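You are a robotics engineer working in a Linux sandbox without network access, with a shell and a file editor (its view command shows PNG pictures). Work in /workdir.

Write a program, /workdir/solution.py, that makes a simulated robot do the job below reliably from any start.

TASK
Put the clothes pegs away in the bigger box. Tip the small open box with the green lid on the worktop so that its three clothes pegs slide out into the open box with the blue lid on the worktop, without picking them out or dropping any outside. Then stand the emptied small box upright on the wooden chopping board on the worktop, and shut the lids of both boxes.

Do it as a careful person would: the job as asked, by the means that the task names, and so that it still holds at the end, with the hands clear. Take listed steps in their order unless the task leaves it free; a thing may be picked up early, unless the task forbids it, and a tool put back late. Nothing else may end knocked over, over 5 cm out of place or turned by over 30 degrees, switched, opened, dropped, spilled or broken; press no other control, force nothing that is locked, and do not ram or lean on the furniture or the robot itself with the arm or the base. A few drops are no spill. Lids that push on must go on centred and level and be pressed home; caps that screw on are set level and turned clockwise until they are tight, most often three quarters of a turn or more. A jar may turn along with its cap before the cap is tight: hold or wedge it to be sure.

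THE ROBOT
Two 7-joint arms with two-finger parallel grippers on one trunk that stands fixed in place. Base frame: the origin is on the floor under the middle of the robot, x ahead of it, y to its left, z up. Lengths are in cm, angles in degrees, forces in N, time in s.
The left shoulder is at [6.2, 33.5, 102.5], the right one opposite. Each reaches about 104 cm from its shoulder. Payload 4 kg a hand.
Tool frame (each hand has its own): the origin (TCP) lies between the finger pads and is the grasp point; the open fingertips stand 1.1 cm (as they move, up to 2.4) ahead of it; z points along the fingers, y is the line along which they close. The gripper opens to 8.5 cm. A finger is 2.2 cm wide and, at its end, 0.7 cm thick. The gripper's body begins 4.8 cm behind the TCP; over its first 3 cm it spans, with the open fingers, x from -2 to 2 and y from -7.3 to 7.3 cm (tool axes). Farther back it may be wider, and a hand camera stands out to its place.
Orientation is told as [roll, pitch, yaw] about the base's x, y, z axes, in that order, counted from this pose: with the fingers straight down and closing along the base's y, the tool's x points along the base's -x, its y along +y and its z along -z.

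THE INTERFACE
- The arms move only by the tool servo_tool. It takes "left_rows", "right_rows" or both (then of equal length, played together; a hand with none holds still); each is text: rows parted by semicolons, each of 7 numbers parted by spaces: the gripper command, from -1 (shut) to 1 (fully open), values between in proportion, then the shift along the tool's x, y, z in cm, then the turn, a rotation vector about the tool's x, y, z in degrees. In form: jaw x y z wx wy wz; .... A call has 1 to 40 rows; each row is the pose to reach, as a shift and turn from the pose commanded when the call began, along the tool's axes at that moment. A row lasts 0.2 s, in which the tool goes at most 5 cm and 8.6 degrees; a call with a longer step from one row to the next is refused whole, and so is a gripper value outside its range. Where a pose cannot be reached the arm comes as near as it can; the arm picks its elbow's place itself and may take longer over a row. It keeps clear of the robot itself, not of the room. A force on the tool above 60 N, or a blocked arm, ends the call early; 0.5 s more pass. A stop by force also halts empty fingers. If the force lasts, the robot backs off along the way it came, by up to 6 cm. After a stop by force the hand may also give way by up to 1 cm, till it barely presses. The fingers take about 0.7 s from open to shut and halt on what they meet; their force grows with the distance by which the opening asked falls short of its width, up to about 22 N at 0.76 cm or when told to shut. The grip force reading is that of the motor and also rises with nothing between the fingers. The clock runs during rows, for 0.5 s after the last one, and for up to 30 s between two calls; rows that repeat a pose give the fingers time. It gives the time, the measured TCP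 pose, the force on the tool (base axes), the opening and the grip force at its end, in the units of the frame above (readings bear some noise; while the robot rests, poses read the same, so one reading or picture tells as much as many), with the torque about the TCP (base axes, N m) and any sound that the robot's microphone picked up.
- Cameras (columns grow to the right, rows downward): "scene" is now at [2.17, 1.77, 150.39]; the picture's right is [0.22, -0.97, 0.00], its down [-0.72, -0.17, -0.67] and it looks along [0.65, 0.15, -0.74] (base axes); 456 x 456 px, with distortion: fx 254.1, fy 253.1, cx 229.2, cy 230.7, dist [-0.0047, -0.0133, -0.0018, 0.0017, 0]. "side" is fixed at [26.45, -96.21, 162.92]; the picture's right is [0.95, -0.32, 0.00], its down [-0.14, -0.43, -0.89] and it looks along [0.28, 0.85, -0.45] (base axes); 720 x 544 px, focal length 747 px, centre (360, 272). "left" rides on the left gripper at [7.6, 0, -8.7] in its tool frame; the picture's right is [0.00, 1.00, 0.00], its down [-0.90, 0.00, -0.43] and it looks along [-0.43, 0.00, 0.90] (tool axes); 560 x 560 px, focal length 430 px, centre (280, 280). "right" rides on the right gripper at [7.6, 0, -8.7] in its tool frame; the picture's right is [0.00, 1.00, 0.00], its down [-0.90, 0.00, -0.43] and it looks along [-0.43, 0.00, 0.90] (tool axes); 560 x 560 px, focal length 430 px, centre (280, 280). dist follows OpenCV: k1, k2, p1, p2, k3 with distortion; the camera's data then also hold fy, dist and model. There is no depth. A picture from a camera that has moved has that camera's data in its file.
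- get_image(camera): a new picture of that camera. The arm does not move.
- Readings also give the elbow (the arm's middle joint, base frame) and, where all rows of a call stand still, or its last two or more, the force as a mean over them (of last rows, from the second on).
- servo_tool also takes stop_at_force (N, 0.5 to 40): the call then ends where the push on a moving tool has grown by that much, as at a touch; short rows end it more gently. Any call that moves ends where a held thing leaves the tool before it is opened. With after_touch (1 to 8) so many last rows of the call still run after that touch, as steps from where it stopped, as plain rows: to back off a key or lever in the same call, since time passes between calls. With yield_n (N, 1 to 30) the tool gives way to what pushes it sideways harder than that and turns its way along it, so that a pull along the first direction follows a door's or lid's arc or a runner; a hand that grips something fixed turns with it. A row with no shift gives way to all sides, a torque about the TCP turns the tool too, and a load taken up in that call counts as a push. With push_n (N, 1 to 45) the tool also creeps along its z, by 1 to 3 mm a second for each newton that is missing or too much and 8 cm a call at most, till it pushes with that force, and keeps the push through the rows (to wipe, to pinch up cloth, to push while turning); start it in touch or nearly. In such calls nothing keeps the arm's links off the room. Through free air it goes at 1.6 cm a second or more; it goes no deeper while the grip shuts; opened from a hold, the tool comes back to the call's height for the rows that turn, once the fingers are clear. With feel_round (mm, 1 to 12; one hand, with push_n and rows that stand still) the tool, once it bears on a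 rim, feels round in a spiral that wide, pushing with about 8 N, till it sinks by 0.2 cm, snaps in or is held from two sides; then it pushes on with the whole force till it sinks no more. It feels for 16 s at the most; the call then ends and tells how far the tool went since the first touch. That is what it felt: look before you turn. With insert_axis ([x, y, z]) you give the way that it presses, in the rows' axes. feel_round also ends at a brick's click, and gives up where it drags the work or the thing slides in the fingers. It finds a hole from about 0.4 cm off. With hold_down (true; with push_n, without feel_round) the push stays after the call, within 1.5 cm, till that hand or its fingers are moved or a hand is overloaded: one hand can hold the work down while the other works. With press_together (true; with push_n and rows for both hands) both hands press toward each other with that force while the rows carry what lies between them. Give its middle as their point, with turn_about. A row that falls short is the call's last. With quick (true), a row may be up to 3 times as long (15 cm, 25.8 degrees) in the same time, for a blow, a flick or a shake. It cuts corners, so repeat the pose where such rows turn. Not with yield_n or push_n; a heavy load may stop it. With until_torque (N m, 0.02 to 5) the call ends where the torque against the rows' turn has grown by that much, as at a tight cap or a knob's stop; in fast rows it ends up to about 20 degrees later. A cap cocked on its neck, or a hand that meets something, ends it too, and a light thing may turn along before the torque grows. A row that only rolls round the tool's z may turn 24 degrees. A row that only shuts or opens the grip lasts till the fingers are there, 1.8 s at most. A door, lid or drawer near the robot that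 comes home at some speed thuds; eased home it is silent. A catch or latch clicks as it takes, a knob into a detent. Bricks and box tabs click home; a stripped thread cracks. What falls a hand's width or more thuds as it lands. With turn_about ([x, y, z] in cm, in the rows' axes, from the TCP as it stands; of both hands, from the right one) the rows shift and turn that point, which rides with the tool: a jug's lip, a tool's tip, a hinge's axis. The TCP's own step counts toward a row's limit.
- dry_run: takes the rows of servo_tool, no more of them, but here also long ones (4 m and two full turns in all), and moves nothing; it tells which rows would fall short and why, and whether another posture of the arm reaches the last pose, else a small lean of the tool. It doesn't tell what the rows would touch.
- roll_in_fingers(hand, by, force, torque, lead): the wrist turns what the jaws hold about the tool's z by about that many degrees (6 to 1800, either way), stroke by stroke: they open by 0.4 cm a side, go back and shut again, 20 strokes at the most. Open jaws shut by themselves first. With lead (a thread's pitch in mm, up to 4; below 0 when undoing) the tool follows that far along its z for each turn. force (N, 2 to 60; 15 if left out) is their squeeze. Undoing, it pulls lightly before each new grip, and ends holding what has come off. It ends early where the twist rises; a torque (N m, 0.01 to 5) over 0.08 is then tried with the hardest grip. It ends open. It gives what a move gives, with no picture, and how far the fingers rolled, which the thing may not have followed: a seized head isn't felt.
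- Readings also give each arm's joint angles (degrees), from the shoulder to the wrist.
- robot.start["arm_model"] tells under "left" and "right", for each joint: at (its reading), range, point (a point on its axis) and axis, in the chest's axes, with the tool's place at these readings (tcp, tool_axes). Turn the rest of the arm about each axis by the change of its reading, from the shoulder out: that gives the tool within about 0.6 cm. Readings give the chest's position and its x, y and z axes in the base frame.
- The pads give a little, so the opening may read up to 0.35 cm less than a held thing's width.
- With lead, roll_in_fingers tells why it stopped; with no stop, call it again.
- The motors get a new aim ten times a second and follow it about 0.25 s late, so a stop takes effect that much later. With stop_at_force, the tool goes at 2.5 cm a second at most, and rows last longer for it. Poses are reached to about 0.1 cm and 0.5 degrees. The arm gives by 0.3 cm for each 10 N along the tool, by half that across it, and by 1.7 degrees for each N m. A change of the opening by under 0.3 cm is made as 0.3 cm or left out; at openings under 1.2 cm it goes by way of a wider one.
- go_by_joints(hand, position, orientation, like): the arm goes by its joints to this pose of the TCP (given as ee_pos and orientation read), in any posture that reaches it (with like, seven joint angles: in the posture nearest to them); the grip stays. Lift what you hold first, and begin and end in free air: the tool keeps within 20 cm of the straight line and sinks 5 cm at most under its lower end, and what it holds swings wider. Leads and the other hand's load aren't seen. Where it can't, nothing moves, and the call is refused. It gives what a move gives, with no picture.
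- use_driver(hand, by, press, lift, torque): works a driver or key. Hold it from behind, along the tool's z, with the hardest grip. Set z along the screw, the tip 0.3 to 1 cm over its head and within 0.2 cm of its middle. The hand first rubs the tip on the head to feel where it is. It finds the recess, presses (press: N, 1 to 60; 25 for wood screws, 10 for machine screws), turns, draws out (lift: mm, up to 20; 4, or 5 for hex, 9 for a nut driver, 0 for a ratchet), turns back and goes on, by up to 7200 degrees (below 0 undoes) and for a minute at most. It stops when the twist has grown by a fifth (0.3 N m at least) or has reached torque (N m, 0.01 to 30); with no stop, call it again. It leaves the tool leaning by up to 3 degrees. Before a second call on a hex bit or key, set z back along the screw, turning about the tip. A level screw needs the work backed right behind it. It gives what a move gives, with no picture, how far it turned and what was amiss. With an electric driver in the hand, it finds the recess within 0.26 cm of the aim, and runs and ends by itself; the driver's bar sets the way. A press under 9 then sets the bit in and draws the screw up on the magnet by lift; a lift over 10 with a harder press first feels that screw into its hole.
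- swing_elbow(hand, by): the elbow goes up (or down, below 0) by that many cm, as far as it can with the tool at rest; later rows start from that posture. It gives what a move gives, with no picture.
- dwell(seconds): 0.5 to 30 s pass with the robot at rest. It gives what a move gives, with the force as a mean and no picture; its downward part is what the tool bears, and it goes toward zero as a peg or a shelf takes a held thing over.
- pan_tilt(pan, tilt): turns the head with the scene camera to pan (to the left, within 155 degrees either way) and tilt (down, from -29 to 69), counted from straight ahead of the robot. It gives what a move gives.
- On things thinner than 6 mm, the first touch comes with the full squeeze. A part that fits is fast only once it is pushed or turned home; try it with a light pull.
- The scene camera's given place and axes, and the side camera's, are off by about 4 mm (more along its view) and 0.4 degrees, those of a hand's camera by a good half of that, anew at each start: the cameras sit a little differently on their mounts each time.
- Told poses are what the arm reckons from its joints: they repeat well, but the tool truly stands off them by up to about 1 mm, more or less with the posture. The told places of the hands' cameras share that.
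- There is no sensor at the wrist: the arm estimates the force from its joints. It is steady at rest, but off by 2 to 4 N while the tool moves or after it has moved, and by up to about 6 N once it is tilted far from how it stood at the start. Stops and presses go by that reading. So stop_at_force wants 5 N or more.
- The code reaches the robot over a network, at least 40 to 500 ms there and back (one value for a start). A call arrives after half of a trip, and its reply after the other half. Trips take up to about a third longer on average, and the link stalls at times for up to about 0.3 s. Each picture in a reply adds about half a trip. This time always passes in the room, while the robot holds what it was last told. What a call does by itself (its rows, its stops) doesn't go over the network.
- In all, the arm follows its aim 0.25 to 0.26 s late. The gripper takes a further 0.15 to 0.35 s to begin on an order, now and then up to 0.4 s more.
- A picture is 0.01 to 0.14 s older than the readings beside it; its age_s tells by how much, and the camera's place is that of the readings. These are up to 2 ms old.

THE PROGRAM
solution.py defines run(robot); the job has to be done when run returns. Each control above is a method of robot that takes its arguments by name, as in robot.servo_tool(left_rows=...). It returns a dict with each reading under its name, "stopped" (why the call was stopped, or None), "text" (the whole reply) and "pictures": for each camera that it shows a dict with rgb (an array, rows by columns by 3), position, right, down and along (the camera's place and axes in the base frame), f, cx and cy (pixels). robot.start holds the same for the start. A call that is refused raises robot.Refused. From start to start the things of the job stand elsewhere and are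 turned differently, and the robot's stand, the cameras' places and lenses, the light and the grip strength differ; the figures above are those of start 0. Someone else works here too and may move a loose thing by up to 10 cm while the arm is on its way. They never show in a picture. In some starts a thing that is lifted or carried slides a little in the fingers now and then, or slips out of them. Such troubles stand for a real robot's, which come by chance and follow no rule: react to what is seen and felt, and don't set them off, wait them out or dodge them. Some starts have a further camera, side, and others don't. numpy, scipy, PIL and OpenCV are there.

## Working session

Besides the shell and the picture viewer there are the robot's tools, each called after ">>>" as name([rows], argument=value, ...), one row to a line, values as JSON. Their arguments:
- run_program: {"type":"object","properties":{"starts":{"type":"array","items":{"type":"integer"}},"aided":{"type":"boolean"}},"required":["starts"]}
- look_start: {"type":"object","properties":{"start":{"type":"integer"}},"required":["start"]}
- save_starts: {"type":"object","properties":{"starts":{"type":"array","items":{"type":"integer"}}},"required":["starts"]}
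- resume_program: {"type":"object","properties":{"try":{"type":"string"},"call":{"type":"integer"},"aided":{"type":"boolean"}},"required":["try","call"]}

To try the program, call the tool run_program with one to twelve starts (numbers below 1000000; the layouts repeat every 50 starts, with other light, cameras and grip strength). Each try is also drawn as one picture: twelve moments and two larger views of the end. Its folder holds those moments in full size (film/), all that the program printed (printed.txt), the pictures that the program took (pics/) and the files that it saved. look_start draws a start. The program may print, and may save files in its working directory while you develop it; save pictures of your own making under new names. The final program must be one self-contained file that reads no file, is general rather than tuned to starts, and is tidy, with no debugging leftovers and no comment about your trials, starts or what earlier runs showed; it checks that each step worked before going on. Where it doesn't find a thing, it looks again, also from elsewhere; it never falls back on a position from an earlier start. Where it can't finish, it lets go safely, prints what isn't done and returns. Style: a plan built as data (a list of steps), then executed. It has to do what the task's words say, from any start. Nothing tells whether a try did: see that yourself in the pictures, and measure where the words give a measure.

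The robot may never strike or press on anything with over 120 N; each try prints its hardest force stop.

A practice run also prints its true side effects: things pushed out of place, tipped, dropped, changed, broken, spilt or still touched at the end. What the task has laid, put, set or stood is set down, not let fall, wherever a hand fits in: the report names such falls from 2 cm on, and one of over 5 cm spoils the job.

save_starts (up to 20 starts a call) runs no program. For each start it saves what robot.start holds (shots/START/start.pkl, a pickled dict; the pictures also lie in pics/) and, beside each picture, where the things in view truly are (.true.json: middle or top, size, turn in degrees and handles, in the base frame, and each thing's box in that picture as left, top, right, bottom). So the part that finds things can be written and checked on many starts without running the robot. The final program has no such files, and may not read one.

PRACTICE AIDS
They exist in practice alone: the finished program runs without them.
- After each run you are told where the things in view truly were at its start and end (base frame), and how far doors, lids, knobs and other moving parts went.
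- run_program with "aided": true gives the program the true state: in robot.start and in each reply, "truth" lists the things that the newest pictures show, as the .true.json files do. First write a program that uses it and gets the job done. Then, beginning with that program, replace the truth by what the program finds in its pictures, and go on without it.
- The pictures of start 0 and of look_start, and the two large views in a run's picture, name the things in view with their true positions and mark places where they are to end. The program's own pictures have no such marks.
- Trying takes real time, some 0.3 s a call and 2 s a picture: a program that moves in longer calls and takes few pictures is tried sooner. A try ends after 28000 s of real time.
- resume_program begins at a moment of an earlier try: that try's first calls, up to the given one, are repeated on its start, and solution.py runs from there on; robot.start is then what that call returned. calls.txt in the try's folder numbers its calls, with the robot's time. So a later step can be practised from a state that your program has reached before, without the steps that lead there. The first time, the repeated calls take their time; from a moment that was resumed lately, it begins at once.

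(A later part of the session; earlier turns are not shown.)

```bash
cd /workdir; cat src/a_base.py src/b_vision.py
```

```text
"""Tip the clothes pegs into the lunch box, stand the small box on the board, shut both lids.

Lengths are in cm and angles in degrees. Poses are 4 x 4 matrices in the robot's base frame.
A box's frame lies at the middle of its underside, x along its length and y toward its hinge.
"""
import heapq
import itertools
import math
from dataclasses import dataclass, replace

import cv2
import numpy as np
from scipy.ndimage import map_coordinates
from scipy.optimize import least_squares
from scipy.spatial.transform import Rotation

HANDS = ('right', 'left')
WORKTOP = 92.0
BOARD_SIZE = np.array([40.0, 30.0, 1.3])
BOARD_TOP = WORKTOP + BOARD_SIZE[2]
LID_OPEN = 115.0
LID_ANGLES = (0.0, 18.0, 36.0, 55.0, 75.0, 95.0, LID_OPEN)
LID_THICKNESS = 0.36
OPEN, SHUT = 1.0, -1.0


class Setback(Exception):
    """A step did not work out; it may be tried again after a new look."""


# ---------------------------------------------------------------- geometry

def shift(x=0.0, y=0.0, z=0.0):
    pose = np.eye(4)
    pose[:3, 3] = x, y, z
    return pose


def turn(axis, angle):
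    """A turn about the x, y or z axis."""
    i, j = {'x': (1, 2), 'y': (2, 0), 'z': (0, 1)}[axis]
    pose = np.eye(4)
    pose[i, i] = pose[j, j] = math.cos(math.radians(angle))
    pose[j, i] = math.sin(math.radians(angle))
    pose[i, j] = -pose[j, i]
    return pose


def inverse(pose):
    return np.linalg.inv(pose)


def place(pose, points):
    return np.asarray(points, float) @ pose[:3, :3].T + pose[:3, 3]


def rotation_vector(pose):
    return np.degrees(cv2.Rodrigues(np.ascontiguousarray(pose[:3, :3]))[0].ravel())


def from_vectors(position, rotation=(0.0, 0.0, 0.0)):
    pose = shift(*position)
    pose[:3, :3] = cv2.Rodrigues(np.radians(np.asarray(rotation, float)))[0]
    return pose


def gap(a, b):
    """The distance and the angle between two poses."""
    step = inverse(a) @ b
    return np.linalg.norm(step[:3, 3]), np.linalg.norm(rotation_vector(step))


def heading(pose):
    return math.degrees(math.atan2(pose[1, 0], pose[0, 0]))


def wrap(angle):
    return (angle + 180.0) % 360.0 - 180.0


def ramp(value, low, high):
    return np.clip((value - low) / (high - low), 0.0, 1.0)


def grid(*axes):
    return np.stack(np.meshgrid(*axes, indexing='ij'), -1).reshape(-1, len(axes)).astype(float)


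def block_distance(points, half):
    """Signed distance from a block of these half sizes around the origin."""
    over = np.abs(points) - half
    return np.sqrt((np.maximum(over, 0.0) ** 2).sum(-1)) + np.minimum(over.max(-1), 0.0)


def between(poses, step=3.0, swing=7.0):
    """The poses, with more between them so that no step is longer than these limits."""
    dense = [poses[0]]
    for a, b in zip(poses, poses[1:]):
        move = inverse(a) @ b
        along, about = move[:3, 3], rotation_vector(move)
        count = max(1, math.ceil(max(np.linalg.norm(along) / step, np.linalg.norm(about) / swing)))
        dense += [a @ from_vectors(along * i / count, about * i / count) for i in range(1, count + 1)]
    return dense


# ---------------------------------------------------------------- the things of the job

@dataclass(frozen=True)
class Box:
    name: str
    colour: str
    length: float
    width: float
    height: float
    pose: np.ndarray = None
    lid: float = LID_OPEN

    @property
    def position(self):
        return self.pose[:3, 3]

    def hinge(self, angle=None):
        """The lid's frame in the box's: x along the hinge, y across the lid, z out of its top."""
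        angle = self.lid if angle is None else angle
        return shift(0, self.width / 2, self.height + 0.2) @ turn('z', 180) @ turn('x', angle) @ shift(z=0.12)

    def lid_outline(self):
        x, y, tab = self.length / 2 - 0.1, self.width - 0.1, 0.18 * self.length
        return np.array([(-x, 0.1), (x, 0.1), (x, y), (tab, y), (tab, y + 1.0),
                         (-tab, y + 1.0), (-tab, y), (-x, y)])

    def lid_points(self):
        return grid(np.linspace(-0.44, 0.44, 7) * self.length, np.linspace(0.09, 0.91, 5) * self.width, [0])

    def side_distance(self, points):
        """Signed distance from the box's outline seen from above, for points in its frame."""
        return block_distance(points[..., :2], np.array([self.length, self.width]) / 2 - 1.2) - 1.2

    def body_distance(self, points):
        local = place(inverse(self.pose), points)
        side, z = self.side_distance(local), local[..., 2]
        wall = np.hypot(np.maximum(np.abs(side + 0.15) - 0.15, 0), np.maximum(z - self.height, 0))
        return np.minimum(wall, np.hypot(np.maximum(side, 0), np.maximum(z - 0.3, 0)))

    def lid_distance(self, points):
        local = place(inverse(self.pose @ self.hinge() @ shift(y=self.width / 2)), points)
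        plate = block_distance(local, np.array([self.length, self.width, LID_THICKNESS]) / 2)
        tab = block_distance(local, np.array([0.18 * self.length, self.width / 2 + 0.9, LID_THICKNESS / 2]))
        return np.minimum(plate, tab)

    def distance(self, points):
        return np.minimum(self.body_distance(points), self.lid_distance(points))


SMALL_BOX = Box('small box', 'green', 11.0, 8.0, 4.5)
LUNCH_BOX = Box('lunch box', 'blue', 17.0, 12.0, 6.0)


# ---------------------------------------------------------------- seeing

class View:
    """A picture with its camera, and how much each pixel looks like each thing.

    Colours are judged against the worktop's tint, which takes out the camera's colour cast.
    The robot is given as spheres (x, y, z, radius); what it may hide speaks against nothing.
    """

    def __init__(self, picture, robot, tint=None, sideways=None):
        self.axes = np.array([picture['right'], picture['down'], picture['along']], float)
        self.origin = np.array(picture['position'], float) + (sideways or 0.0) * self.axes[0]
        self.doubt = ([0.4, 0.4, 0.6], 0.007) if sideways is None else ([0.03, 0.2, 0.2], 0.003)
        self.focal = np.array([picture['f'], picture.get('fy', picture['f'])], float)
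        self.centre = np.array([picture['cx'], picture['cy']], float) - 0.5
        self.dist = picture.get('dist')
        self.rgb = np.asarray(picture['rgb'], np.float32)
        self.size = np.array(self.rgb.shape[1::-1])
        log = np.log(cv2.GaussianBlur(self.rgb, (0, 0), 0.8) + 6.0)
        red, blue = log[..., 0] - log[..., 1], log[..., 2] - log[..., 1]
        if tint is None:
            worktop = grid(np.arange(45, 75), np.arange(-35, 15), [WORKTOP])
            worktop = worktop[self.project(worktop)[1]]
            tint = [np.median(self.read(c, worktop)[0]) for c in (red, blue)] if len(worktop) else [0.0, -0.2]
        self.tint = tint
        red, blue = red - tint[0], blue - tint[1]
        self.light = log.mean(-1)
        self.colour = {
            'green': np.minimum(ramp(-red, 0.1, 0.22), ramp(-blue, -0.08, 0.1)),
            'blue': ramp(blue - red, 0.2, 0.38),
            'wood': np.minimum(ramp(red, 0.12, 0.22), ramp(-blue, 0.03, 0.15)) * ramp(-red, -0.9, -0.7),
            'peg': ramp(np.maximum(np.abs(blue - red), red), 0.85, 1.0),
        }
        self.hidden = self.silhouette(robot)
        bare = (1 - ramp(blue - red, 0.03, 0.11)) * ramp(self.light, 3.2, 3.7)
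        in_front = np.maximum(self.hidden, np.maximum(self.colour['green'], self.colour['blue']))
        # Greys and blacks say little against a colour, as they may be glare or shade. Greys speak for a milky wall.
        against = (0.15 + 0.85 * bare) * (1 - in_front)
        self.evidence = {name: match - (1 - match) * against for name, match in self.colour.items()}
        self.evidence['wall'] = (ramp(self.light, 3.2, 3.7) - 2 * bare) * (1 - in_front)

    def silhouette(self, spheres):
        mask = np.zeros(self.rgb.shape[:2], np.float32)
        local = (spheres[:, :3] - self.origin) @ self.axes.T
        for (x, y, depth), radius in zip(local, 1.2 * spheres[:, 3] + 0.5):
            if depth > radius:
                scale = self.focal[0] / depth
                cv2.circle(mask, np.int32(self.centre + scale * np.array([x, y])).tolist(), int(scale * radius), 1.0, -1)
        return mask

    def rays(self, colour):
        """The directions in which the largest patches of a colour are seen."""
        _, _, stats, centres = cv2.connectedComponentsWithStats((self.colour[colour] > 0.5).astype(np.uint8))
        largest = [i for i in np.argsort(-stats[1:, cv2.CC_STAT_AREA])[:5] + 1 if stats[i, cv2.CC_STAT_AREA] > 40]
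        return np.c_[(centres[largest] - self.centre) / self.focal, np.ones(len(largest))] @ self.axes

    def project(self, points):
        """The pixels of points, and whether each lies in the picture."""
        local = (points - self.origin) @ self.axes.T
        flat = local[..., :2] / np.maximum(local[..., 2:], 0.1)
        inside = (local[..., 2] > 1.0) & (np.abs(flat).max(-1) < 1.3)
        if self.dist is not None:
            k1, k2, p1, p2, k3 = self.dist
            x, y = np.moveaxis(np.clip(flat, -1.3, 1.3), -1, 0)
            r = x * x + y * y
            gain = 1 + r * (k1 + r * (k2 + r * k3))
            flat = np.stack([x * gain + 2 * p1 * x * y + p2 * (r + 2 * x * x),
                             y * gain + 2 * p2 * x * y + p1 * (r + 2 * y * y)], -1)
        pixels = flat * self.focal + self.centre
        return pixels, inside & (pixels >= 0).all(-1) & (pixels <= self.size - 1).all(-1)

    def read(self, image, points):
        """An image's values at points in the room (0 out of view), and which are in view."""
        pixels, inside = self.project(points)
        index = np.rint(pixels * inside[..., None]).astype(int)
        return image[index[..., 1], index[..., 0]] * inside, inside


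def sample(image, pixels):
    return map_coordinates(image, [pixels[..., 1], pixels[..., 0]], order=1, mode='nearest')


def finger_offsets(view, tool):
    """How far a hand's camera sits to the right of its told place, by the open fingertips."""
    offsets = np.arange(-24, 24.1, 0.5)
    errors = []
    for side in (-1, 1):
        edge = place(tool, grid(np.linspace(-0.7, 0.3, 9), [4.25 * side], [0.9]))
        inward = view.project(edge)[0][:, None] - side * offsets[:, None] * [1, 0]
        light = sample(view.light, inward)
        rise = light[:, 4:] - light[:, :-4] - 0.5 * (light[:, :-4] - light.min(1)[:, None])
        errors.append(offsets[2:-2][rise.argmax(1)] * ((edge - view.origin) @ view.axes[2]) / view.focal[0])
    left, right = errors
    return list((right - left)[np.abs(left + right) < 0.7] / 2)


def at_spots(spots, points):
    """Points of a thing's frame in the room, with the thing at each (x, y, z, yaw)."""
    cos, sin = np.cos(np.radians(spots[:, 3:])), np.sin(np.radians(spots[:, 3:]))
    x, y, z = np.transpose(points)
    return np.stack([cos * x - sin * y, sin * x + cos * y, 0 * cos + z], -1) + spots[:, None, :3]


def facing_share(view, middle, normal):
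    """How squarely a view looks at flat patches."""
    ray = middle - view.origin
    return np.abs((ray * normal).sum(-1)) / np.linalg.norm(ray, axis=-1) + 0.05


def box_scores(views, box, spots):
    """How well the box fits the views at each spot: its lid's colour on the lid and not around it, and its walls."""
    hinge, size = box.hinge(), np.array([box.length, box.width, 0])
    beside = np.vstack([grid([-0.66, 0.66], [0.25, 0.6, 0.95], [0]), grid([-0.35, 0.35], [-0.2, 1.25], [0])]) * size
    walls = grid([-0.45, -0.15, 0.15, 0.45], [-0.45, 0, 0.45], [0]) * size + [0, 0, box.height / 2]
    lid, beside, walls = (at_spots(spots, points) for points in (place(hinge, box.lid_points()), place(hinge, beside), walls))
    normals = at_spots(spots, [hinge[:3, 2]])[:, 0] - spots[:, :3]
    return sum(facing_share(view, lid.mean(1), normals)
               * (view.read(view.evidence[box.colour], lid)[0].mean(1) - 0.7 * view.read(view.colour[box.colour], beside)[0].mean(1))
               + 0.12 * view.read(view.evidence['wall'], walls)[0].mean(1) for view in views)


def best_spot(score, spots, step, swing, keep=6):
    """The spot that scores best, climbing in ever finer steps from the best few."""
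    around = grid([-1, 0, 1], [-1, 0, 1], [0], [-1, 0, 1]) * [step, step, 0, swing]
    values = score(spots)
    spots = spots[np.argsort(-values)[:keep]]
    for scale in (0.6, 0.6, 0.4, 0.4, 0.25, 0.25, 0.12, 0.12):
        trials = spots[:, None] + around * scale
        values = score(trials.reshape(-1, 4)).reshape(len(spots), -1)
        spots, values = trials[np.arange(len(spots)), values.argmax(1)], values.max(1)
    return spots[values.argmax()], values.max()


def spot_pose(spot):
    return shift(*spot[:3]) @ turn('z', spot[3])


def coverage(views, colour, points):
    """The largest share of these points that one of the views shows in this colour."""
    return max(view.read(view.colour[colour], points)[0].mean() for view in views)


def lid_edges(view, box, reach):
    """Points of the lid's outline (lid frame), with the pixels and normals of the edges seen there."""
    lid = box.pose @ box.hinge()
    eye = place(inverse(lid), view.origin)
    corners = box.lid_outline()
    points, ahead = [], []
    for a, b in zip(corners, np.roll(corners, -1, 0)):
        length = np.linalg.norm(b - a)
        along = (b - a) / length
        shows_rim = (eye[:2] - a) @ [along[1], -along[0]] > 0
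        face = np.sign(eye[2]) * LID_THICKNESS / 2 * (-1 if shows_rim else 1)
        for distance in np.arange(0.5, length - 0.4, 0.4):
            points.append([*(a + along * distance), face])
            ahead.append([*along, 0])
    points = np.array(points)
    pixels, inside = view.project(place(lid, points))
    tangent = view.project(place(lid, points + 0.1 * np.array(ahead)))[0] - pixels
    normals = np.sign(eye[2]) * tangent[:, ::-1] * [-1, 1] / (np.linalg.norm(tangent, axis=1)[:, None] + 1e-9)
    span = max(3.0, reach * view.focal[0] / np.linalg.norm(eye))
    offsets = np.arange(-span - 2, span + 2.01, 0.5)
    lines = pixels[:, None] + offsets[:, None] * normals[:, None]
    match = sample(view.colour[box.colour], lines)
    index = np.cumsum(match - 0.5, 1).argmax(1)
    found = pixels + offsets[index, None] * normals
    across = found[:, None] + np.arange(-3.25, 3.3, 0.5)[:, None] * normals[:, None]
    match = sample(view.colour[box.colour], across)
    colours = np.stack([sample(view.rgb[..., c], across) for c in range(3)], -1)
    contrast = colours[:, :2].mean(1) - colours[:, -2:].mean(1)
    share = ((colours - colours[:, -2:].mean(1)[:, None]) * contrast[:, None]).sum(-1)
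    share = np.clip(share / ((contrast ** 2).sum(-1)[:, None] + 1e-9), 0, 1)
    found += (0.5 * share.sum(1) - 3.5)[:, None] * normals
    good = (inside & (np.abs(offsets[index]) <= span) & (match[:, 2] > 0.5) & (match[:, -2] < 0.5)
            & (sample(view.hidden, across[:, -1]) < 0.5) & (found > 4).all(1) & (found < view.size - 5).all(1))
    return points[good], found[good], normals[good]


@dataclass
class Fit:
    box: Box
    support: float
    shown: float
    missing: float

    @property
    def sound(self):
        return self.support > 15 and self.shown > 0.2 and self.missing < 0.22 * self.shown


def fit_lid(views, box, moved, spreads, reaches=(1.5, 0.8, 0.4)):
    """Lay the lid's outline on its edges in the views.

    moved(values) gives the box changed by values of about the size of spreads. Each view may be
    a little out of line. Returns the box, the number of edge points that agree with it, and how
    much of the lid, summed over the views, shows in its colour and how much is plainly missing.
    """
    count = len(spreads)
    slack = [view.doubt[0] + view.doubt[1] * np.linalg.norm(view.origin - box.position) for view in views]
    scale = np.concatenate([spreads, *slack])
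    values = np.zeros(len(scale))
    for reach in reaches:
        edges = [lid_edges(view, moved(values[:count] * scale[:count]), reach) for view in views]

        def errors(trial):
            sized = trial * scale
            changed = moved(sized[:count])
            lid = changed.pose @ changed.hinge()
            return np.concatenate([
                ((view.project(place(lid, points) + offset @ view.axes)[0] - found) * normals).sum(1)
                for view, offset, (points, found, normals) in zip(views, sized[count:].reshape(-1, 3), edges)])

        def softened(trial):
            error = errors(trial)
            return np.r_[np.sign(error) * np.sqrt(np.log1p(error ** 2)), trial]

        values = least_squares(softened, values, max_nfev=25).x
    box = moved(values[:count] * scale[:count])
    lid, shown, missing = box.pose @ box.hinge(), 0.0, 0.0
    for view, offset in zip(views, (values * scale)[count:].reshape(-1, 3)):
        evidence = view.read(view.evidence[box.colour], place(lid, box.lid_points()) + offset @ view.axes)[0]
        share = facing_share(view, lid[:3, 3], lid[:3, 2])
        shown += share * np.maximum(evidence, 0).mean()
        missing += share * (evidence < -0.5).mean()
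    return Fit(box, np.exp(-errors(values) ** 2).sum() - 0.5 * values @ values, shown, missing)


def fit_standing(views, box, spread, lid_spread):
    def moved(v):
        return replace(box, pose=shift(*v[:2]) @ box.pose @ turn('z', v[2]), lid=box.lid + v[3])
    return fit_lid(views, box, moved, [spread, spread, 5 * spread, lid_spread])


def surprise(known, spots, lid):
    """What speaks against a box being so far from how it was last known."""
    if known.pose is None:
        return 0.0
    return (0.15 * ramp(np.abs(wrap(spots[:, 3] - heading(known.pose))), 40, 120) + 0.1 * ramp(abs(lid - known.lid), 10, 40)
            + 0.1 * ramp(np.linalg.norm(spots[:, :3] - known.position, axis=1), 11, 20))


def box_fits(views, box, levels, angles, room):
    """Fits of the box, standing anywhere in the front of the worktop, to the patches of its lid's colour."""
    rays = [(view.origin, ray) for view in views for ray in view.rays(box.colour) if ray[2] < -0.05]
    rough = []
    for level, angle in itertools.product(levels, angles if rays else ()):
        trial, yaws = replace(box, lid=angle), grid([0], [0], [level], np.arange(0, 360, 12))
        middles = at_spots(yaws, place(trial.hinge(), [(0, box.width / 2, 0)]))[:, 0]
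        spots = np.vstack([yaws + np.c_[origin[:2] + ray[:2] * (middles[0, 2] - origin[2]) / ray[2] - middles[:, :2], 0 * yaws[:, 2:]]
                           for origin, ray in rays])

        def score(spots, trial=trial):
            return box_scores(views, trial, spots) - surprise(box, spots, trial.lid) - 9 * ~room.bears(spots[:, :3])

        spot, value = best_spot(score, spots, 2.5, 12.0)
        rough.append((value, replace(trial, pose=spot_pose(spot))))
    rough.sort(key=lambda entry: -entry[0])
    return [fit_standing(views, trial, 3.0, 1.0 if len(angles) == 1 else 10.0) for value, trial in rough[:3] if value > 0]


def find_box(views, box, levels, angles, room):
    """The box as the views show it, or None. If it has a pose, it is taken to be there unless it looks otherwise."""
    def merit(fit):
        spot = np.array([[*fit.box.position, heading(fit.box.pose)]])
        score = fit.shown - fit.missing + box_scores(views, fit.box, spot) - 3 * surprise(box, spot, fit.box.lid)
        return fit.support + 50 * score[0]

    fits = [(merit(fit), fit) for fit in box_fits(views, box, levels, angles, room) if fit.sound]
    if box.pose is not None:
        fit = fit_standing(views, box, 0.4, 1.0 if len(angles) == 1 else 4.0)
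        fits += [(1.15 * merit(fit) + 10, fit)] if fit.sound else []
    return max(fits, key=lambda entry: entry[0])[1].box if fits else None


def peg_share(views, box):
    """The largest share of a box's floor that a view shows in a peg's strong colour."""
    floor = grid(np.linspace(-1, 1, 40) * (box.length / 2 - 0.7), np.linspace(-1, 1, 30) * (box.width / 2 - 0.6), [1.0])
    return coverage(views, 'peg', place(box.pose, floor))


def find_edge(views):
    """The x of the worktop's front edge: the last sharp line, going in, that runs across the views."""
    xs, ys = np.arange(24, 52, 0.25), np.arange(-35, 16, 1.0)
    lines = []
    for view in views:
        light, inside = view.read(view.light, grid(xs, ys, [WORKTOP]).reshape(len(xs), len(ys), 3))
        inside = inside.all(0)
        if inside.sum() >= 15:
            change = np.abs(np.median((light[3:] - light[:-3])[:, inside], axis=1))
            lines += list(xs[1:-2][change > 0.1][-1:])
    return float(np.median(lines)) if lines else None


def find_board(views):
    points = grid(np.linspace(-0.48, 0.48, 13), np.linspace(-0.48, 0.48, 10), [1]) * BOARD_SIZE
    beside = grid([-0.6, 0.6], [-0.62, 0, 0.62], [0]) * BOARD_SIZE

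    def score(spots):
        return sum(view.read(view.evidence['wood'], at_spots(spots, points))[0].mean(1)
                   - view.read(view.colour['wood'], at_spots(spots, beside))[0].mean(1) for view in views)

    spots = grid(np.arange(35, 90, 5), np.arange(-60, 70, 5), [WORKTOP], np.arange(0, 180, 15))
    pose = spot_pose(best_spot(score, spots, 5.0, 15.0)[0])
    return pose if coverage(views, 'wood', place(pose, points)) > 0.55 else None
```

```bash
cd /workdir; cat src/c_robot.py src/d_plan.py
```

```text
# ---------------------------------------------------------------- shapes and the room

POINT_AHEAD = np.array([[0, 0, 1, 0], [0, -1, 0, 0], [1, 0, 0, 0], [0, 0, 0, 1]], float)
POINT_DOWN = np.diag([-1.0, 1.0, -1.0, 1.0])


def pointing(position, yaw, pitch, roll=0.0):
    """A tool pose that points along yaw and down by pitch, with the camera on top."""
    return shift(*position) @ turn('z', yaw) @ turn('y', pitch) @ turn('x', roll) @ POINT_AHEAD


def rod(a, b, radius, spacing=1.3):
    """A row of spheres (x, y, z, radius) from a to b."""
    count = math.ceil(np.linalg.norm(np.subtract(a, b)) / spacing) + 1
    return np.c_[np.linspace(a, b, count), np.full(count, radius)]


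def moved_shape(pose, shape):
    return np.c_[place(pose, shape[:, :3]), shape[:, 3]]


def hand_shape(jaw):
    """The hand as spheres in its tool frame."""
    parts = [rod((0, 0, -10.5), (0, 0, -31), 4.1, 2.6), rod((0, -1.5, -7), (0, 1.5, -7), 2.4, 3),
             rod((6.2, -3, -15.4), (6.2, 3, -15.4), 2.1, 2), rod((8.1, 0, -9.7), (4, 0, -11.6), 2.0, 2)]
    parts += [rod((-4.0, y, -9), (-4.0, y, -11), 1.3, 2) for y in (-1, 1)]
    share = (jaw + 1) / 2
    joints = (share * np.array([(4.75, 0.6), (4.9, -2.4), (6.5, -3.4), (6.4, -8.2)])
              + (1 - share) * np.array([(0.35, 1.9), (0.7, -1.4), (2.3, -2.2), (5.6, -6.2)]))
    for x, side, (link, radius) in itertools.product((-0.65, 0.65), (-1, 1), enumerate((0.5, 0.8, 0.9))):
        (y0, z0), (y1, z1) = joints[link:link + 2]
        parts.append(rod((x, side * y0, z0), (x, side * y1, z1), radius, 1.6))
    return np.vstack(parts)


SLIM_HAND = hand_shape(OPEN)[::3]


def box_shape(box):
    """A box with its lid as spheres in its own frame."""
    x, y = box.length / 2 - 0.4, box.width / 2 - 0.4
    loops = [[(-x, -y, z), (x, -y, z), (x, y, z), (-x, y, z)] for z in (0.5, box.height - 0.4)]
    loops.append(place(box.hinge(), np.c_[box.lid_outline(), np.zeros(8)]))
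    return np.vstack([rod(loop[i - 1], loop[i], 0.35, 2.0)[1:] for loop in loops for i in range(len(loop))])


# Blocks to keep out of, as corners; x counts from the worktop's front edge.
FURNITURE = np.array([
    [(-2, -200, 0), (200, 200, WORKTOP)],       # worktop
    [(24.5, -200, 136.5), (200, 200, 300)],     # wall cupboards
    [(20.5, -200, 145), (200, 200, 156)],       # their handles
    [(17, -78, 117), (28, -50, 140)],           # hanging towel
    [(66, -200, 0), (200, 200, 300)],           # wall
], float)
BACK_ROW = np.array([
    [(41, -51, 0), (60, -26, 105)],             # mug
    [(49, -14, 0), (60, 6, 101)],               # fruit
    [(43, 7, 0), (70, 40, 119)],                # kettle
    [(58, -80, 0), (70, 40, 135)],              # bottle, tap and socket
], float)
# The robot's own stand, mast and head, and the bounds of the room that it has, in the base frame.
STAND = np.array([
    [(-30, -60, 0), (20, 60, 92)],
    [(-6, -4, 0), (4, 4, 143)],
    [(-7, -8, 143), (7, 8, 162)],
    [(-200, -200, 0), (-25, 200, 300)],
    [(-200, -200, 0), (200, -88, 300)],
    [(-200, 88, 0), (200, 200, 300)],
], float)


def blocks_distance(points, blocks):
    return np.min([block_distance(points - (low + high) / 2, (high - low) / 2) for low, high in blocks], 0)


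@dataclass
class Room:
    """What the arms have to keep clear of. Distances have the safety margins taken off."""
    edge: float
    board: np.ndarray = None
    small: Box = None
    lunch: Box = None

    def back_distance(self, points):
        return blocks_distance(points - [self.edge, 0, 0], BACK_ROW)

    def distance(self, points):
        distance = np.minimum(blocks_distance(points - [self.edge, 0, 0], FURNITURE), blocks_distance(points, STAND))
        if self.board is not None:
            half = BOARD_SIZE * [0.5, 0.5, 1] + [1, 1, 0]
            distance = np.minimum(distance, block_distance(place(inverse(self.board), points), half))
        for box in (self.small, self.lunch):
            if box is not None:
                distance = np.minimum(distance, box.distance(points) - 0.6)
        return distance

    def clearance(self, shape, poses):
        """The least gap between a shape at these poses and the room."""
        points = np.stack([place(pose, shape[:, :3]) for pose in poses])
        return (self.distance(points) - shape[:, 3]).min()

    def crowding(self, shape, poses):
        """How deep a shape at these poses gets into the back of the worktop, where other things stand."""
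        points = np.stack([place(pose, shape[:, :3]) for pose in poses])
        return max(0.0, (shape[:, 3] - self.back_distance(points)).max())

    def bears(self, points):
        """Whether a box could stand at each point: on the board, or on the worktop before its back row."""
        over_board = block_distance(place(inverse(self.board), points)[:, :2], BOARD_SIZE[:2] / 2)
        on_worktop = (over_board > -2) & (np.abs(points[:, 0] - self.edge - 26) < 27)
        return np.where(points[:, 2] > WORKTOP + 0.5, over_board < 2, on_worktop)

    def on_board(self, box, margin):
        corners = place(inverse(self.board) @ box.pose, grid([-0.5, 0.5], [-0.5, 0.5], [0]) * [box.length, box.width, 0])
        return bool((np.abs(corners[:, :2]) < BOARD_SIZE[:2] / 2 - margin).all())


# ---------------------------------------------------------------- the arms

class Arm:
    """One arm: its kinematics, its readings and the calls that move it."""

    def __init__(self, robot, readings, name):
        self.robot, self.readings, self.name = robot, readings, name
        self.outward = 1 if name == 'left' else -1
        self.jaw = float(np.clip(self.width / 4.25 - 1, SHUT, OPEN))
        model = readings['arm_model'][name]
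        chest = shift(*readings['chest position'])
        chest[:3, :3] = np.transpose(readings['chest axes'])
        self.rest = np.array(model['at'], float)
        self.low, self.high = np.array(model['range'], float).T
        self.points = place(chest, model['point'])
        self.axes = np.array(model['axis']) @ chest[:3, :3].T
        self.axes /= np.linalg.norm(self.axes, axis=1)[:, None]
        self.skews = np.cross(np.eye(3), self.axes[:, None])
        self.tool = shift(*model['tcp'])
        self.tool[:3, :3] = Rotation.from_matrix(np.transpose(model['tool_axes'])).as_matrix()
        self.tool = chest @ self.tool

    @property
    def pose(self):
        pose = shift(*self.readings[self.name + '_ee_pos'])
        pose[:3, :3] = Rotation.from_euler('xyz', self.readings[self.name + '_orientation'], degrees=True).as_matrix()
        return pose @ POINT_DOWN

    @property
    def joints(self):
        return np.array(self.readings[self.name + '_joint angles'], float)

    @property
    def width(self):
        return self.readings[self.name + '_width']

    def chain(self, joints):
        """The tool's pose, and a point on and the direction of each joint's axis."""
        angle = np.radians(joints - self.rest)[:, None, None]
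        links = np.tile(np.eye(4), (7, 1, 1))
        links[:, :3, :3] += np.sin(angle) * self.skews + (1 - np.cos(angle)) * (self.skews @ self.skews)
        links[:, :3, 3] = self.points - np.einsum('nij,nj->ni', links[:, :3, :3], self.points)
        for i in range(1, 7):
            links[i] = links[i - 1] @ links[i]
        points = np.einsum('nij,nj->ni', links[:, :3, :3], self.points) + links[:, :3, 3]
        return links[-1] @ self.tool, points, np.einsum('nij,nj->ni', links[:, :3, :3], self.axes)

    def shape(self, joints, hand=None):
        """The upper arm and forearm, and the hand if its shape is given, as spheres in the room."""
        tool, points, _ = self.chain(joints)
        shares = np.linspace(0.2, 1, 5)[:, None]
        links = np.vstack([points[a] + shares * (points[b] - points[a]) for a, b in ((1, 3), (3, 5))])
        links = np.c_[links, np.repeat([6.0, 5.2], 5)]
        return links if hand is None else np.vstack([links, moved_shape(tool, hand)])

    def solve(self, pose, joints, fixed=None, rounds=12):
        """Joint angles near the given ones that put the tool at the pose, limits aside; or None."""
        for _ in range(rounds):
            tool, points, axes = self.chain(joints)
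            error = np.r_[pose[:3, 3] - tool[:3, 3], 30 * np.radians(rotation_vector(pose[:3, :3] @ tool[:3, :3].T))]
            if error @ error < 0.01:
                return joints
            lever = tool[:3, 3] - points
            rates = np.hstack([axes[:, [1, 2, 0]] * lever[:, [2, 0, 1]] - axes[:, [2, 0, 1]] * lever[:, [1, 2, 0]], 30 * axes])
            if fixed is not None:
                rates[fixed] = 0.0
            change = np.degrees(rates @ np.linalg.solve(rates.T @ rates + 2 * np.eye(6), error))
            joints = joints + change * min(1.0, 25 / np.abs(change).max())
        return None

    def slack(self, joints):
        return np.minimum(joints - self.low, self.high - joints).min()

    def postures(self, pose):
        """Elbow-up postures for a pose, with the elbow more or less far out and the wrist either way."""
        for swing in (0, -25, -50, -75, 25):
            joints = self.solve(pose, np.array([10.0, 35, swing, 95, -90, -60, 0]), fixed=2, rounds=40)
            if joints is not None:
                flipped = self.solve(pose, joints * [1, 1, 1, 1, 1, -1, 1] + [0, 0, 0, 0, 180, 0, 180])
                yield from (wrap(q) for q in (joints, flipped) if q is not None and self.slack(wrap(q)) > 6)

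    def track(self, poses, joints):
        """The postures in which the arm would follow the poses, or None if it could not."""
        path, least = [], min(5.0, self.slack(joints) - 1)
        for pose in between(poses, 4.0, 10.0):
            solved = self.solve(pose, joints)
            if solved is None or self.slack(solved) < least or np.abs(solved - joints).max() > 32:
                return None
            joints = solved
            path.append(joints)

    def servo(self, steps, **options):
        rows = ';'.join(' '.join(f'{value:.3f}' for value in (self.jaw, *step[:3, 3], *rotation_vector(step)))
                        for step in steps)
        reply = self.robot.servo_tool(**{self.name + '_rows': rows}, **options)
        self.readings.update(reply)
        return reply

    def follow(self, poses, step=3.0, swing=7.0, force=None):
        """Move through the poses. With force, stop at a touch and tell whether there was one."""
        rows = between([self.pose, *poses], step, swing)[1:]
        options = {} if force is None else {'stop_at_force': force}
        for first in range(0, len(rows), 40):
            origin, part = inverse(self.pose), rows[first:first + 40]
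            stopped = self.servo([origin @ row for row in part], **options)['stopped']
            if stopped and force is not None:
                return True
            distance, angle = gap(self.pose, part[-1])
            if stopped or distance > 1.2 or angle > 4.0:
                raise Setback(f'the {self.name} arm stopped short ({stopped or "out of reach"})')
        return False

    def grip(self, jaw):
        self.jaw = jaw
        self.servo([np.eye(4)] * 3)

    def swing(self, postures):
        """Go through the postures by the joints, in hops short enough to keep to the checked way."""
        for goal in postures:
            start = self.joints
            count = math.ceil(np.max(np.abs(goal - start) / [35, 35, 45, 45, 70, 45, 120]))
            for hop in range(1, count + 1):
                joints = start + (goal - start) * hop / count
                pose = self.chain(joints)[0]
                angles = Rotation.from_matrix((pose @ POINT_DOWN)[:3, :3]).as_euler('xyz', degrees=True)
                self.readings.update(self.robot.go_by_joints(
                    hand=self.name, position=pose[:3, 3].tolist(), orientation=angles.tolist(), like=joints.tolist()))
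                if self.readings['stopped']:
                    raise Setback(f'the {self.name} arm was stopped ({self.readings["stopped"]})')


# ---------------------------------------------------------------- ways of doing each thing

LIP = np.array([0.0, -SMALL_BOX.width / 2, SMALL_BOX.height])
POUR_ROLLS = (0, 30, 55, 75, 90, 100, 110, 120, 130)
END_APPROACH = ((-5.5, 8), (-5.5, 1.2), (0, 0))
SIDESTEPS = ((0, 0), (0, 4), (-4, 0), (0, -4), (-4, 4), (-4, -4), (4, 0), (-7, 0), (0, 7), (0, -7))
DETOURS = ((0, 0, 0.5), (0, -14, 0.9), (0, 14, 0.9), (8, 0, 0.1), (-8, -16, 0.9), (-8, 16, 0.9), (0, 0, 1.0))
LID_HANDOVER = 35.0
AJAR = -0.3


@dataclass
class Way:
    """One way for a hand to do a thing: the tool poses that it would go through."""
    cost: float
    poses: list
    hands: tuple = HANDS
    detail: object = None


def facing(side):
    """Turns the small box so that its lid is on the hand's left (side 1) or right (side -1)."""
    return turn('z', 90 - 90 * side)


def end_grip(side):
    """The tool's pose in the small box's frame when the fingers span the box from one end."""
    return facing(side) @ pointing((-2.9, 0, 2.25), 0, 23)


def end_approach(box, side):
    """Tool poses that lead to the end grip: a high one, one to look from, and the grip itself."""
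    start, tool = box.pose @ facing(side), end_grip(1)
    return [start @ shift(x, 0, z) @ tool for x, z in END_APPROACH]


def loaded_shape(box, grip, jaw=OPEN):
    """The hand with the box in it, in the tool frame; grip is the tool's pose in the box's frame."""
    return np.vstack([hand_shape(jaw), moved_shape(inverse(grip), box_shape(box))])


def way_out(room, shape, start):
    """Poses that bring a held thing from under whatever hangs over it."""
    for x, y in SIDESTEPS:
        poses = [start, shift(z=2) @ start, shift(x, y, 2) @ start] if x or y else [start]
        rise = between([shift(z=1) @ poses[-1], shift(z=14) @ poses[-1]], 1.5)
        if room.clearance(shape, between(poses, 1.0)[1:] + rise) > -0.1 and room.clearance(shape, rise[2:]) > 0.5:
            return poses
    return [start]


def carry_routes(room, shape, start, goal, pivot, spin=None):
    """Clear ways up, across and down for a held thing that only turns about the vertical.

    Each is as low as it can be. A detour shifts the way's middle and tells the share of the turn made by then.
    """
    out = way_out(room, shape, start)
    floor = min(start[2, 3], goal[2, 3])
    start, goal = out[-1] @ pivot, goal @ pivot
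    spin = heading(goal @ inverse(start)) if spin is None else spin
    for x, y, early in DETOURS:
        across = []
        for share in np.linspace(0, 1, 5):
            pose = turn('z', np.interp(share, (0, 0.5, 1), (0, early, 1)) * spin) @ start
            pose[:3, 3] = (1 - share) * start[:3, 3] + share * goal[:3, 3] + (1 - abs(2 * share - 1)) * np.array([x, y, 0])
            across.append(pose @ inverse(pivot))
        for lift in (3, 5, 7, 9, 12, 15, 18, 21, 24):
            raised = [shift(z=max(0.0, floor + lift - pose[2, 3])) @ pose for pose in across]
            dense = between(raised, 2.5, 10)
            if room.clearance(shape[::4], dense[::3]) > 0.9 and room.clearance(shape, dense) > 0.9:
                ends = between([across[0], raised[0]], 1.5)[1:] + between([raised[-1], across[-1]], 1.5)[:-1]
                if room.clearance(shape, ends) > -0.1:
                    yield [*out[1:], *raised, across[-1]]
                break


def tipped(side, yaw, slope, roll):
    """The small box's pose with its lip at the origin, rolled over the lip, its far end sloping down."""
    return (turn('z', yaw) @ turn('y', slope * min(1.0, roll / 55)) @ turn('x', side * roll)
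            @ facing(side) @ shift(*-LIP))


def lowest_lip(lunch, shape, poses, places):
    """How low the lip can sink over each place, for each of these poses of the shape about the lip."""
    points = np.stack([place(pose, shape[:, :3]) for pose in poses])[None] + places[:, None, None]
    height = np.full(points.shape[:2], 30.0)
    for _ in range(9):
        raised = points + height[..., None, None] * [0, 0, 1]
        room = np.minimum(lunch.distance(raised), raised[..., 2] - WORKTOP) - shape[:, 3]
        height -= np.minimum(1.15 * (room.min(-1) - 1.0), 12.0)
    return height


def pours(room, small, side, grip, rolls=POUR_ROLLS):
    """Ways to tip the small box over the lunch box: low, and with the pegs landing far from its walls."""
    lunch = room.lunch
    shape = loaded_shape(small, grip)
    places = place(lunch.pose, grid(np.arange(-5, 5.1, 0.5), np.arange(-4, 4.1, 0.5), [0]))
    ways = []
    for yaw, slope in itertools.product(range(-90, 91, 10), (4, 12, 22)):
        landing = place(turn('z', yaw), grid([-2.5 + 0.1 * slope, 5.5 + 0.13 * slope], [-0.5 * side, -5.5 * side], [0]))
        margin = -lunch.side_distance(place(inverse(lunch.pose), places[:, None] + landing)).max(1) - 0.3
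        good = np.argsort(-margin)[:32:2]
        good = good[margin[good] > 0.6]
        if not len(good):
            continue
        tools = [tipped(side, yaw, slope, roll) @ grip for roll in rolls]
        height = lowest_lip(lunch, shape[::2], [tools[5], tools[-1]], places[good]).max(1)
        best = good[np.argmin(np.maximum(height, 8) - 2.5 * margin[good])]
        heights = np.maximum(lowest_lip(lunch, shape, tools, places[best][None])[0], 6.5)
        heights = np.maximum.accumulate(heights[::-1])[::-1]
        poses = [shift(*places[best]) @ shift(z=z) @ tool for z, tool in zip(heights, tools)]
        if replace(room, small=None).clearance(shape, between(poses, 2.0, 10)) > 0:
            ways.append(Way(max(heights[5], 8) - 2.5 * margin[best] + 0.06 * slope + 0.01 * abs(yaw)
                            + 0.7 * room.crowding(shape, poses), poses, detail=(side, yaw, slope, round(float(margin[best]), 1))))
    return sorted(ways, key=lambda way: way.cost)


def rim_grips(box):
    """The tool's poses in a box's frame when the fingers pinch one of its free walls from above."""
    x, y, z = box.length / 2 - 0.14, box.width / 2 - 0.14, box.height + 0.5
    return [pointing(position, yaw, 90) for position, yaw in
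            (((0, -y, z), 0), ((0, -y, z), 180), ((-x, -0.7, z), -90), ((x, -0.7, z), -90))]


def rim_moves(room, goal):
    """Ways to move the small box by its rim to another pose."""
    small, rest = room.small, replace(room, small=None)
    spin = wrap(heading(goal) - heading(small.pose))
    for grip, turned in itertools.product(rim_grips(small), (spin, spin - math.copysign(360, spin))):
        start, end = small.pose @ grip, goal @ grip
        above = [shift(z=z) @ pose for z in (0, 3, 6) for pose in (start, end)]
        if abs(turned) > 230 or rest.clearance(hand_shape(AJAR), above) < 0:
            continue
        routes = carry_routes(rest, loaded_shape(small, grip, AJAR), start, end, inverse(grip), turned)
        for route in itertools.islice(routes, 2):
            yield Way(0.01 * abs(turned) + 0.2 * abs(grip[0, 3]), [above[-2], start, *route, above[-1]], detail=(grip, goal))


def free_stands(room, side, yaw):
    """Poses on the worktop, the nearest first, where the small box has room for the end grip."""
    rest, shape = replace(room, small=None), loaded_shape(room.small, end_grip(side))
    spots = grid(room.edge + np.arange(11, 30, 3), np.arange(-24, 25, 3), [WORKTOP])
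    for spot in spots[np.argsort(np.linalg.norm(spots - room.small.position, axis=1))]:
        box = replace(room.small, pose=shift(*spot) @ turn('z', yaw) @ facing(side))
        if replace(rest, board=None).distance(box.position + [0, 0, 9]) < 6:
            continue
        poses = [shift(0, y, 0.5) @ pose for pose in end_approach(box, side) for y in (-1.5, 1.5)]
        if rest.clearance(shape, poses) > 0.3 and not rest.crowding(shape, poses):
            yield box.pose


def board_stands(room, small, side):
    """Poses for the small box on the board with what they cost, the middle of the board first."""
    stands = []
    for x, y, yaw in grid([0, -3, -6, 3], [0, -3, -6, -9, 3], range(-45, 76, 15)):
        pose = shift(*room.board[:2, 3], BOARD_TOP) @ shift(x, y) @ turn('z', yaw) @ facing(side)
        if room.on_board(replace(small, pose=pose), 2.0):
            stands.append((0.6 * math.hypot(x, y) + 0.02 * abs(yaw - 15), pose))
    return sorted(stands, key=lambda stand: stand[0])


def lid_pinch(box, end, slant):
    """Tool poses that pinch a lid's corner from one end of the box and turn the lid most of the way."""
    corner = shift(end * (box.length / 2 - 1.5), box.width - 1.3, 0)
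    tool = corner @ turn('y', 90 - 90 * -end) @ turn('z', -slant) @ turn('x', -90) @ POINT_AHEAD
    arc = [box.pose @ box.hinge(angle) @ tool for angle in np.linspace(box.lid, LID_HANDOVER, 12)]
    return [arc[0] @ shift(z=-9), *arc, arc[-1] @ shift(z=-6)]


def lid_pinches(room):
    rest, shape = replace(room, small=None), hand_shape(AJAR)
    for end, slant in itertools.product((-1, 1), (20, 30, 45, 60, 75)):
        poses = lid_pinch(room.small, end, slant)
        if rest.clearance(shape, poses) > 0.5:
            yield Way(0.02 * slant + room.crowding(shape, poses), poses, detail=(end, slant))


def lid_push(box, attitude):
    """Tool poses in which the shut fingertips lead a lid down, and the lid's angle at each.

    The side of the fingers takes the lid by its edge until the lid has come round under their tips.
    """
    hinge = box.pose @ box.hinge(0) @ shift(z=-0.12)
    turned = inverse(hinge) @ attitude
    turned[:3, 3] = 0
    wrist = math.degrees(math.atan2(-turned[2, 2], -turned[1, 2]))
    angles = [box.lid + 12, *np.linspace(box.lid + 4, 0, 2 + int(box.lid / 7))]
    poses = []
    for angle, spare in zip(angles, [0.7] + [0] * len(angles)):
        _, back, out = turn('x', min(angle, wrist))[:3, :3].T
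        edge = place(turn('x', angle), (0, box.width + 0.9, 0.3))
        depth = 1.0 + 1.4 * ramp(wrist - angle, 0, 30)
        tip = edge - depth * back + (spare + np.abs(out @ turned[:3, :3]) @ [1.1, 0.7, 0.5]) * out
        poses.append(hinge @ shift(*tip) @ turned @ shift(z=-1.9))
    return poses, np.minimum(angles, box.lid), wrist


def lid_pushes(room, box):
    shape = hand_shape(SHUT)
    knuckles = shape[shape[:, 2] < -0.9]
    rest = replace(room, **{'small' if box.colour == SMALL_BOX.colour else 'lunch': None})
    for yaw, pitch, roll in grid(range(-75, 76, 15), (32, 40, 50, 62, 76), (0, -35, 35, -70, 70)):
        attitude = pointing((0, 0, 0), yaw, pitch, roll)
        poses, angles, wrist = lid_push(box, attitude)
        if wrist < min(box.lid + 12, 36):
            continue
        entry = shift(z=max(2.0, 0.3 * box.width - 0.03 * wrist)) @ poses[0] @ shift(z=-5)
        path = [entry, *poses, shift(z=4) @ poses[-1] @ shift(z=-3)]
        if rest.clearance(shape, path[::3]) < 0.5:
            continue
        spare = min((replace(box, lid=angle).distance(place(pose, knuckles[:, :3])) - knuckles[:, 3]).min()
                    for pose, angle in list(zip(poses, angles))[1::2])
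        if spare > 0.0:
            yield Way(0.12 * max(0, min(box.lid, 88) - wrist) + 0.04 * max(0, wrist - 115) + 0.01 * abs(roll)
                      + 0.03 * max(0, 60 - pitch) + 3 * max(0, 0.7 - spare) + room.crowding(shape, path[::3]),
                      path, detail=attitude)
```

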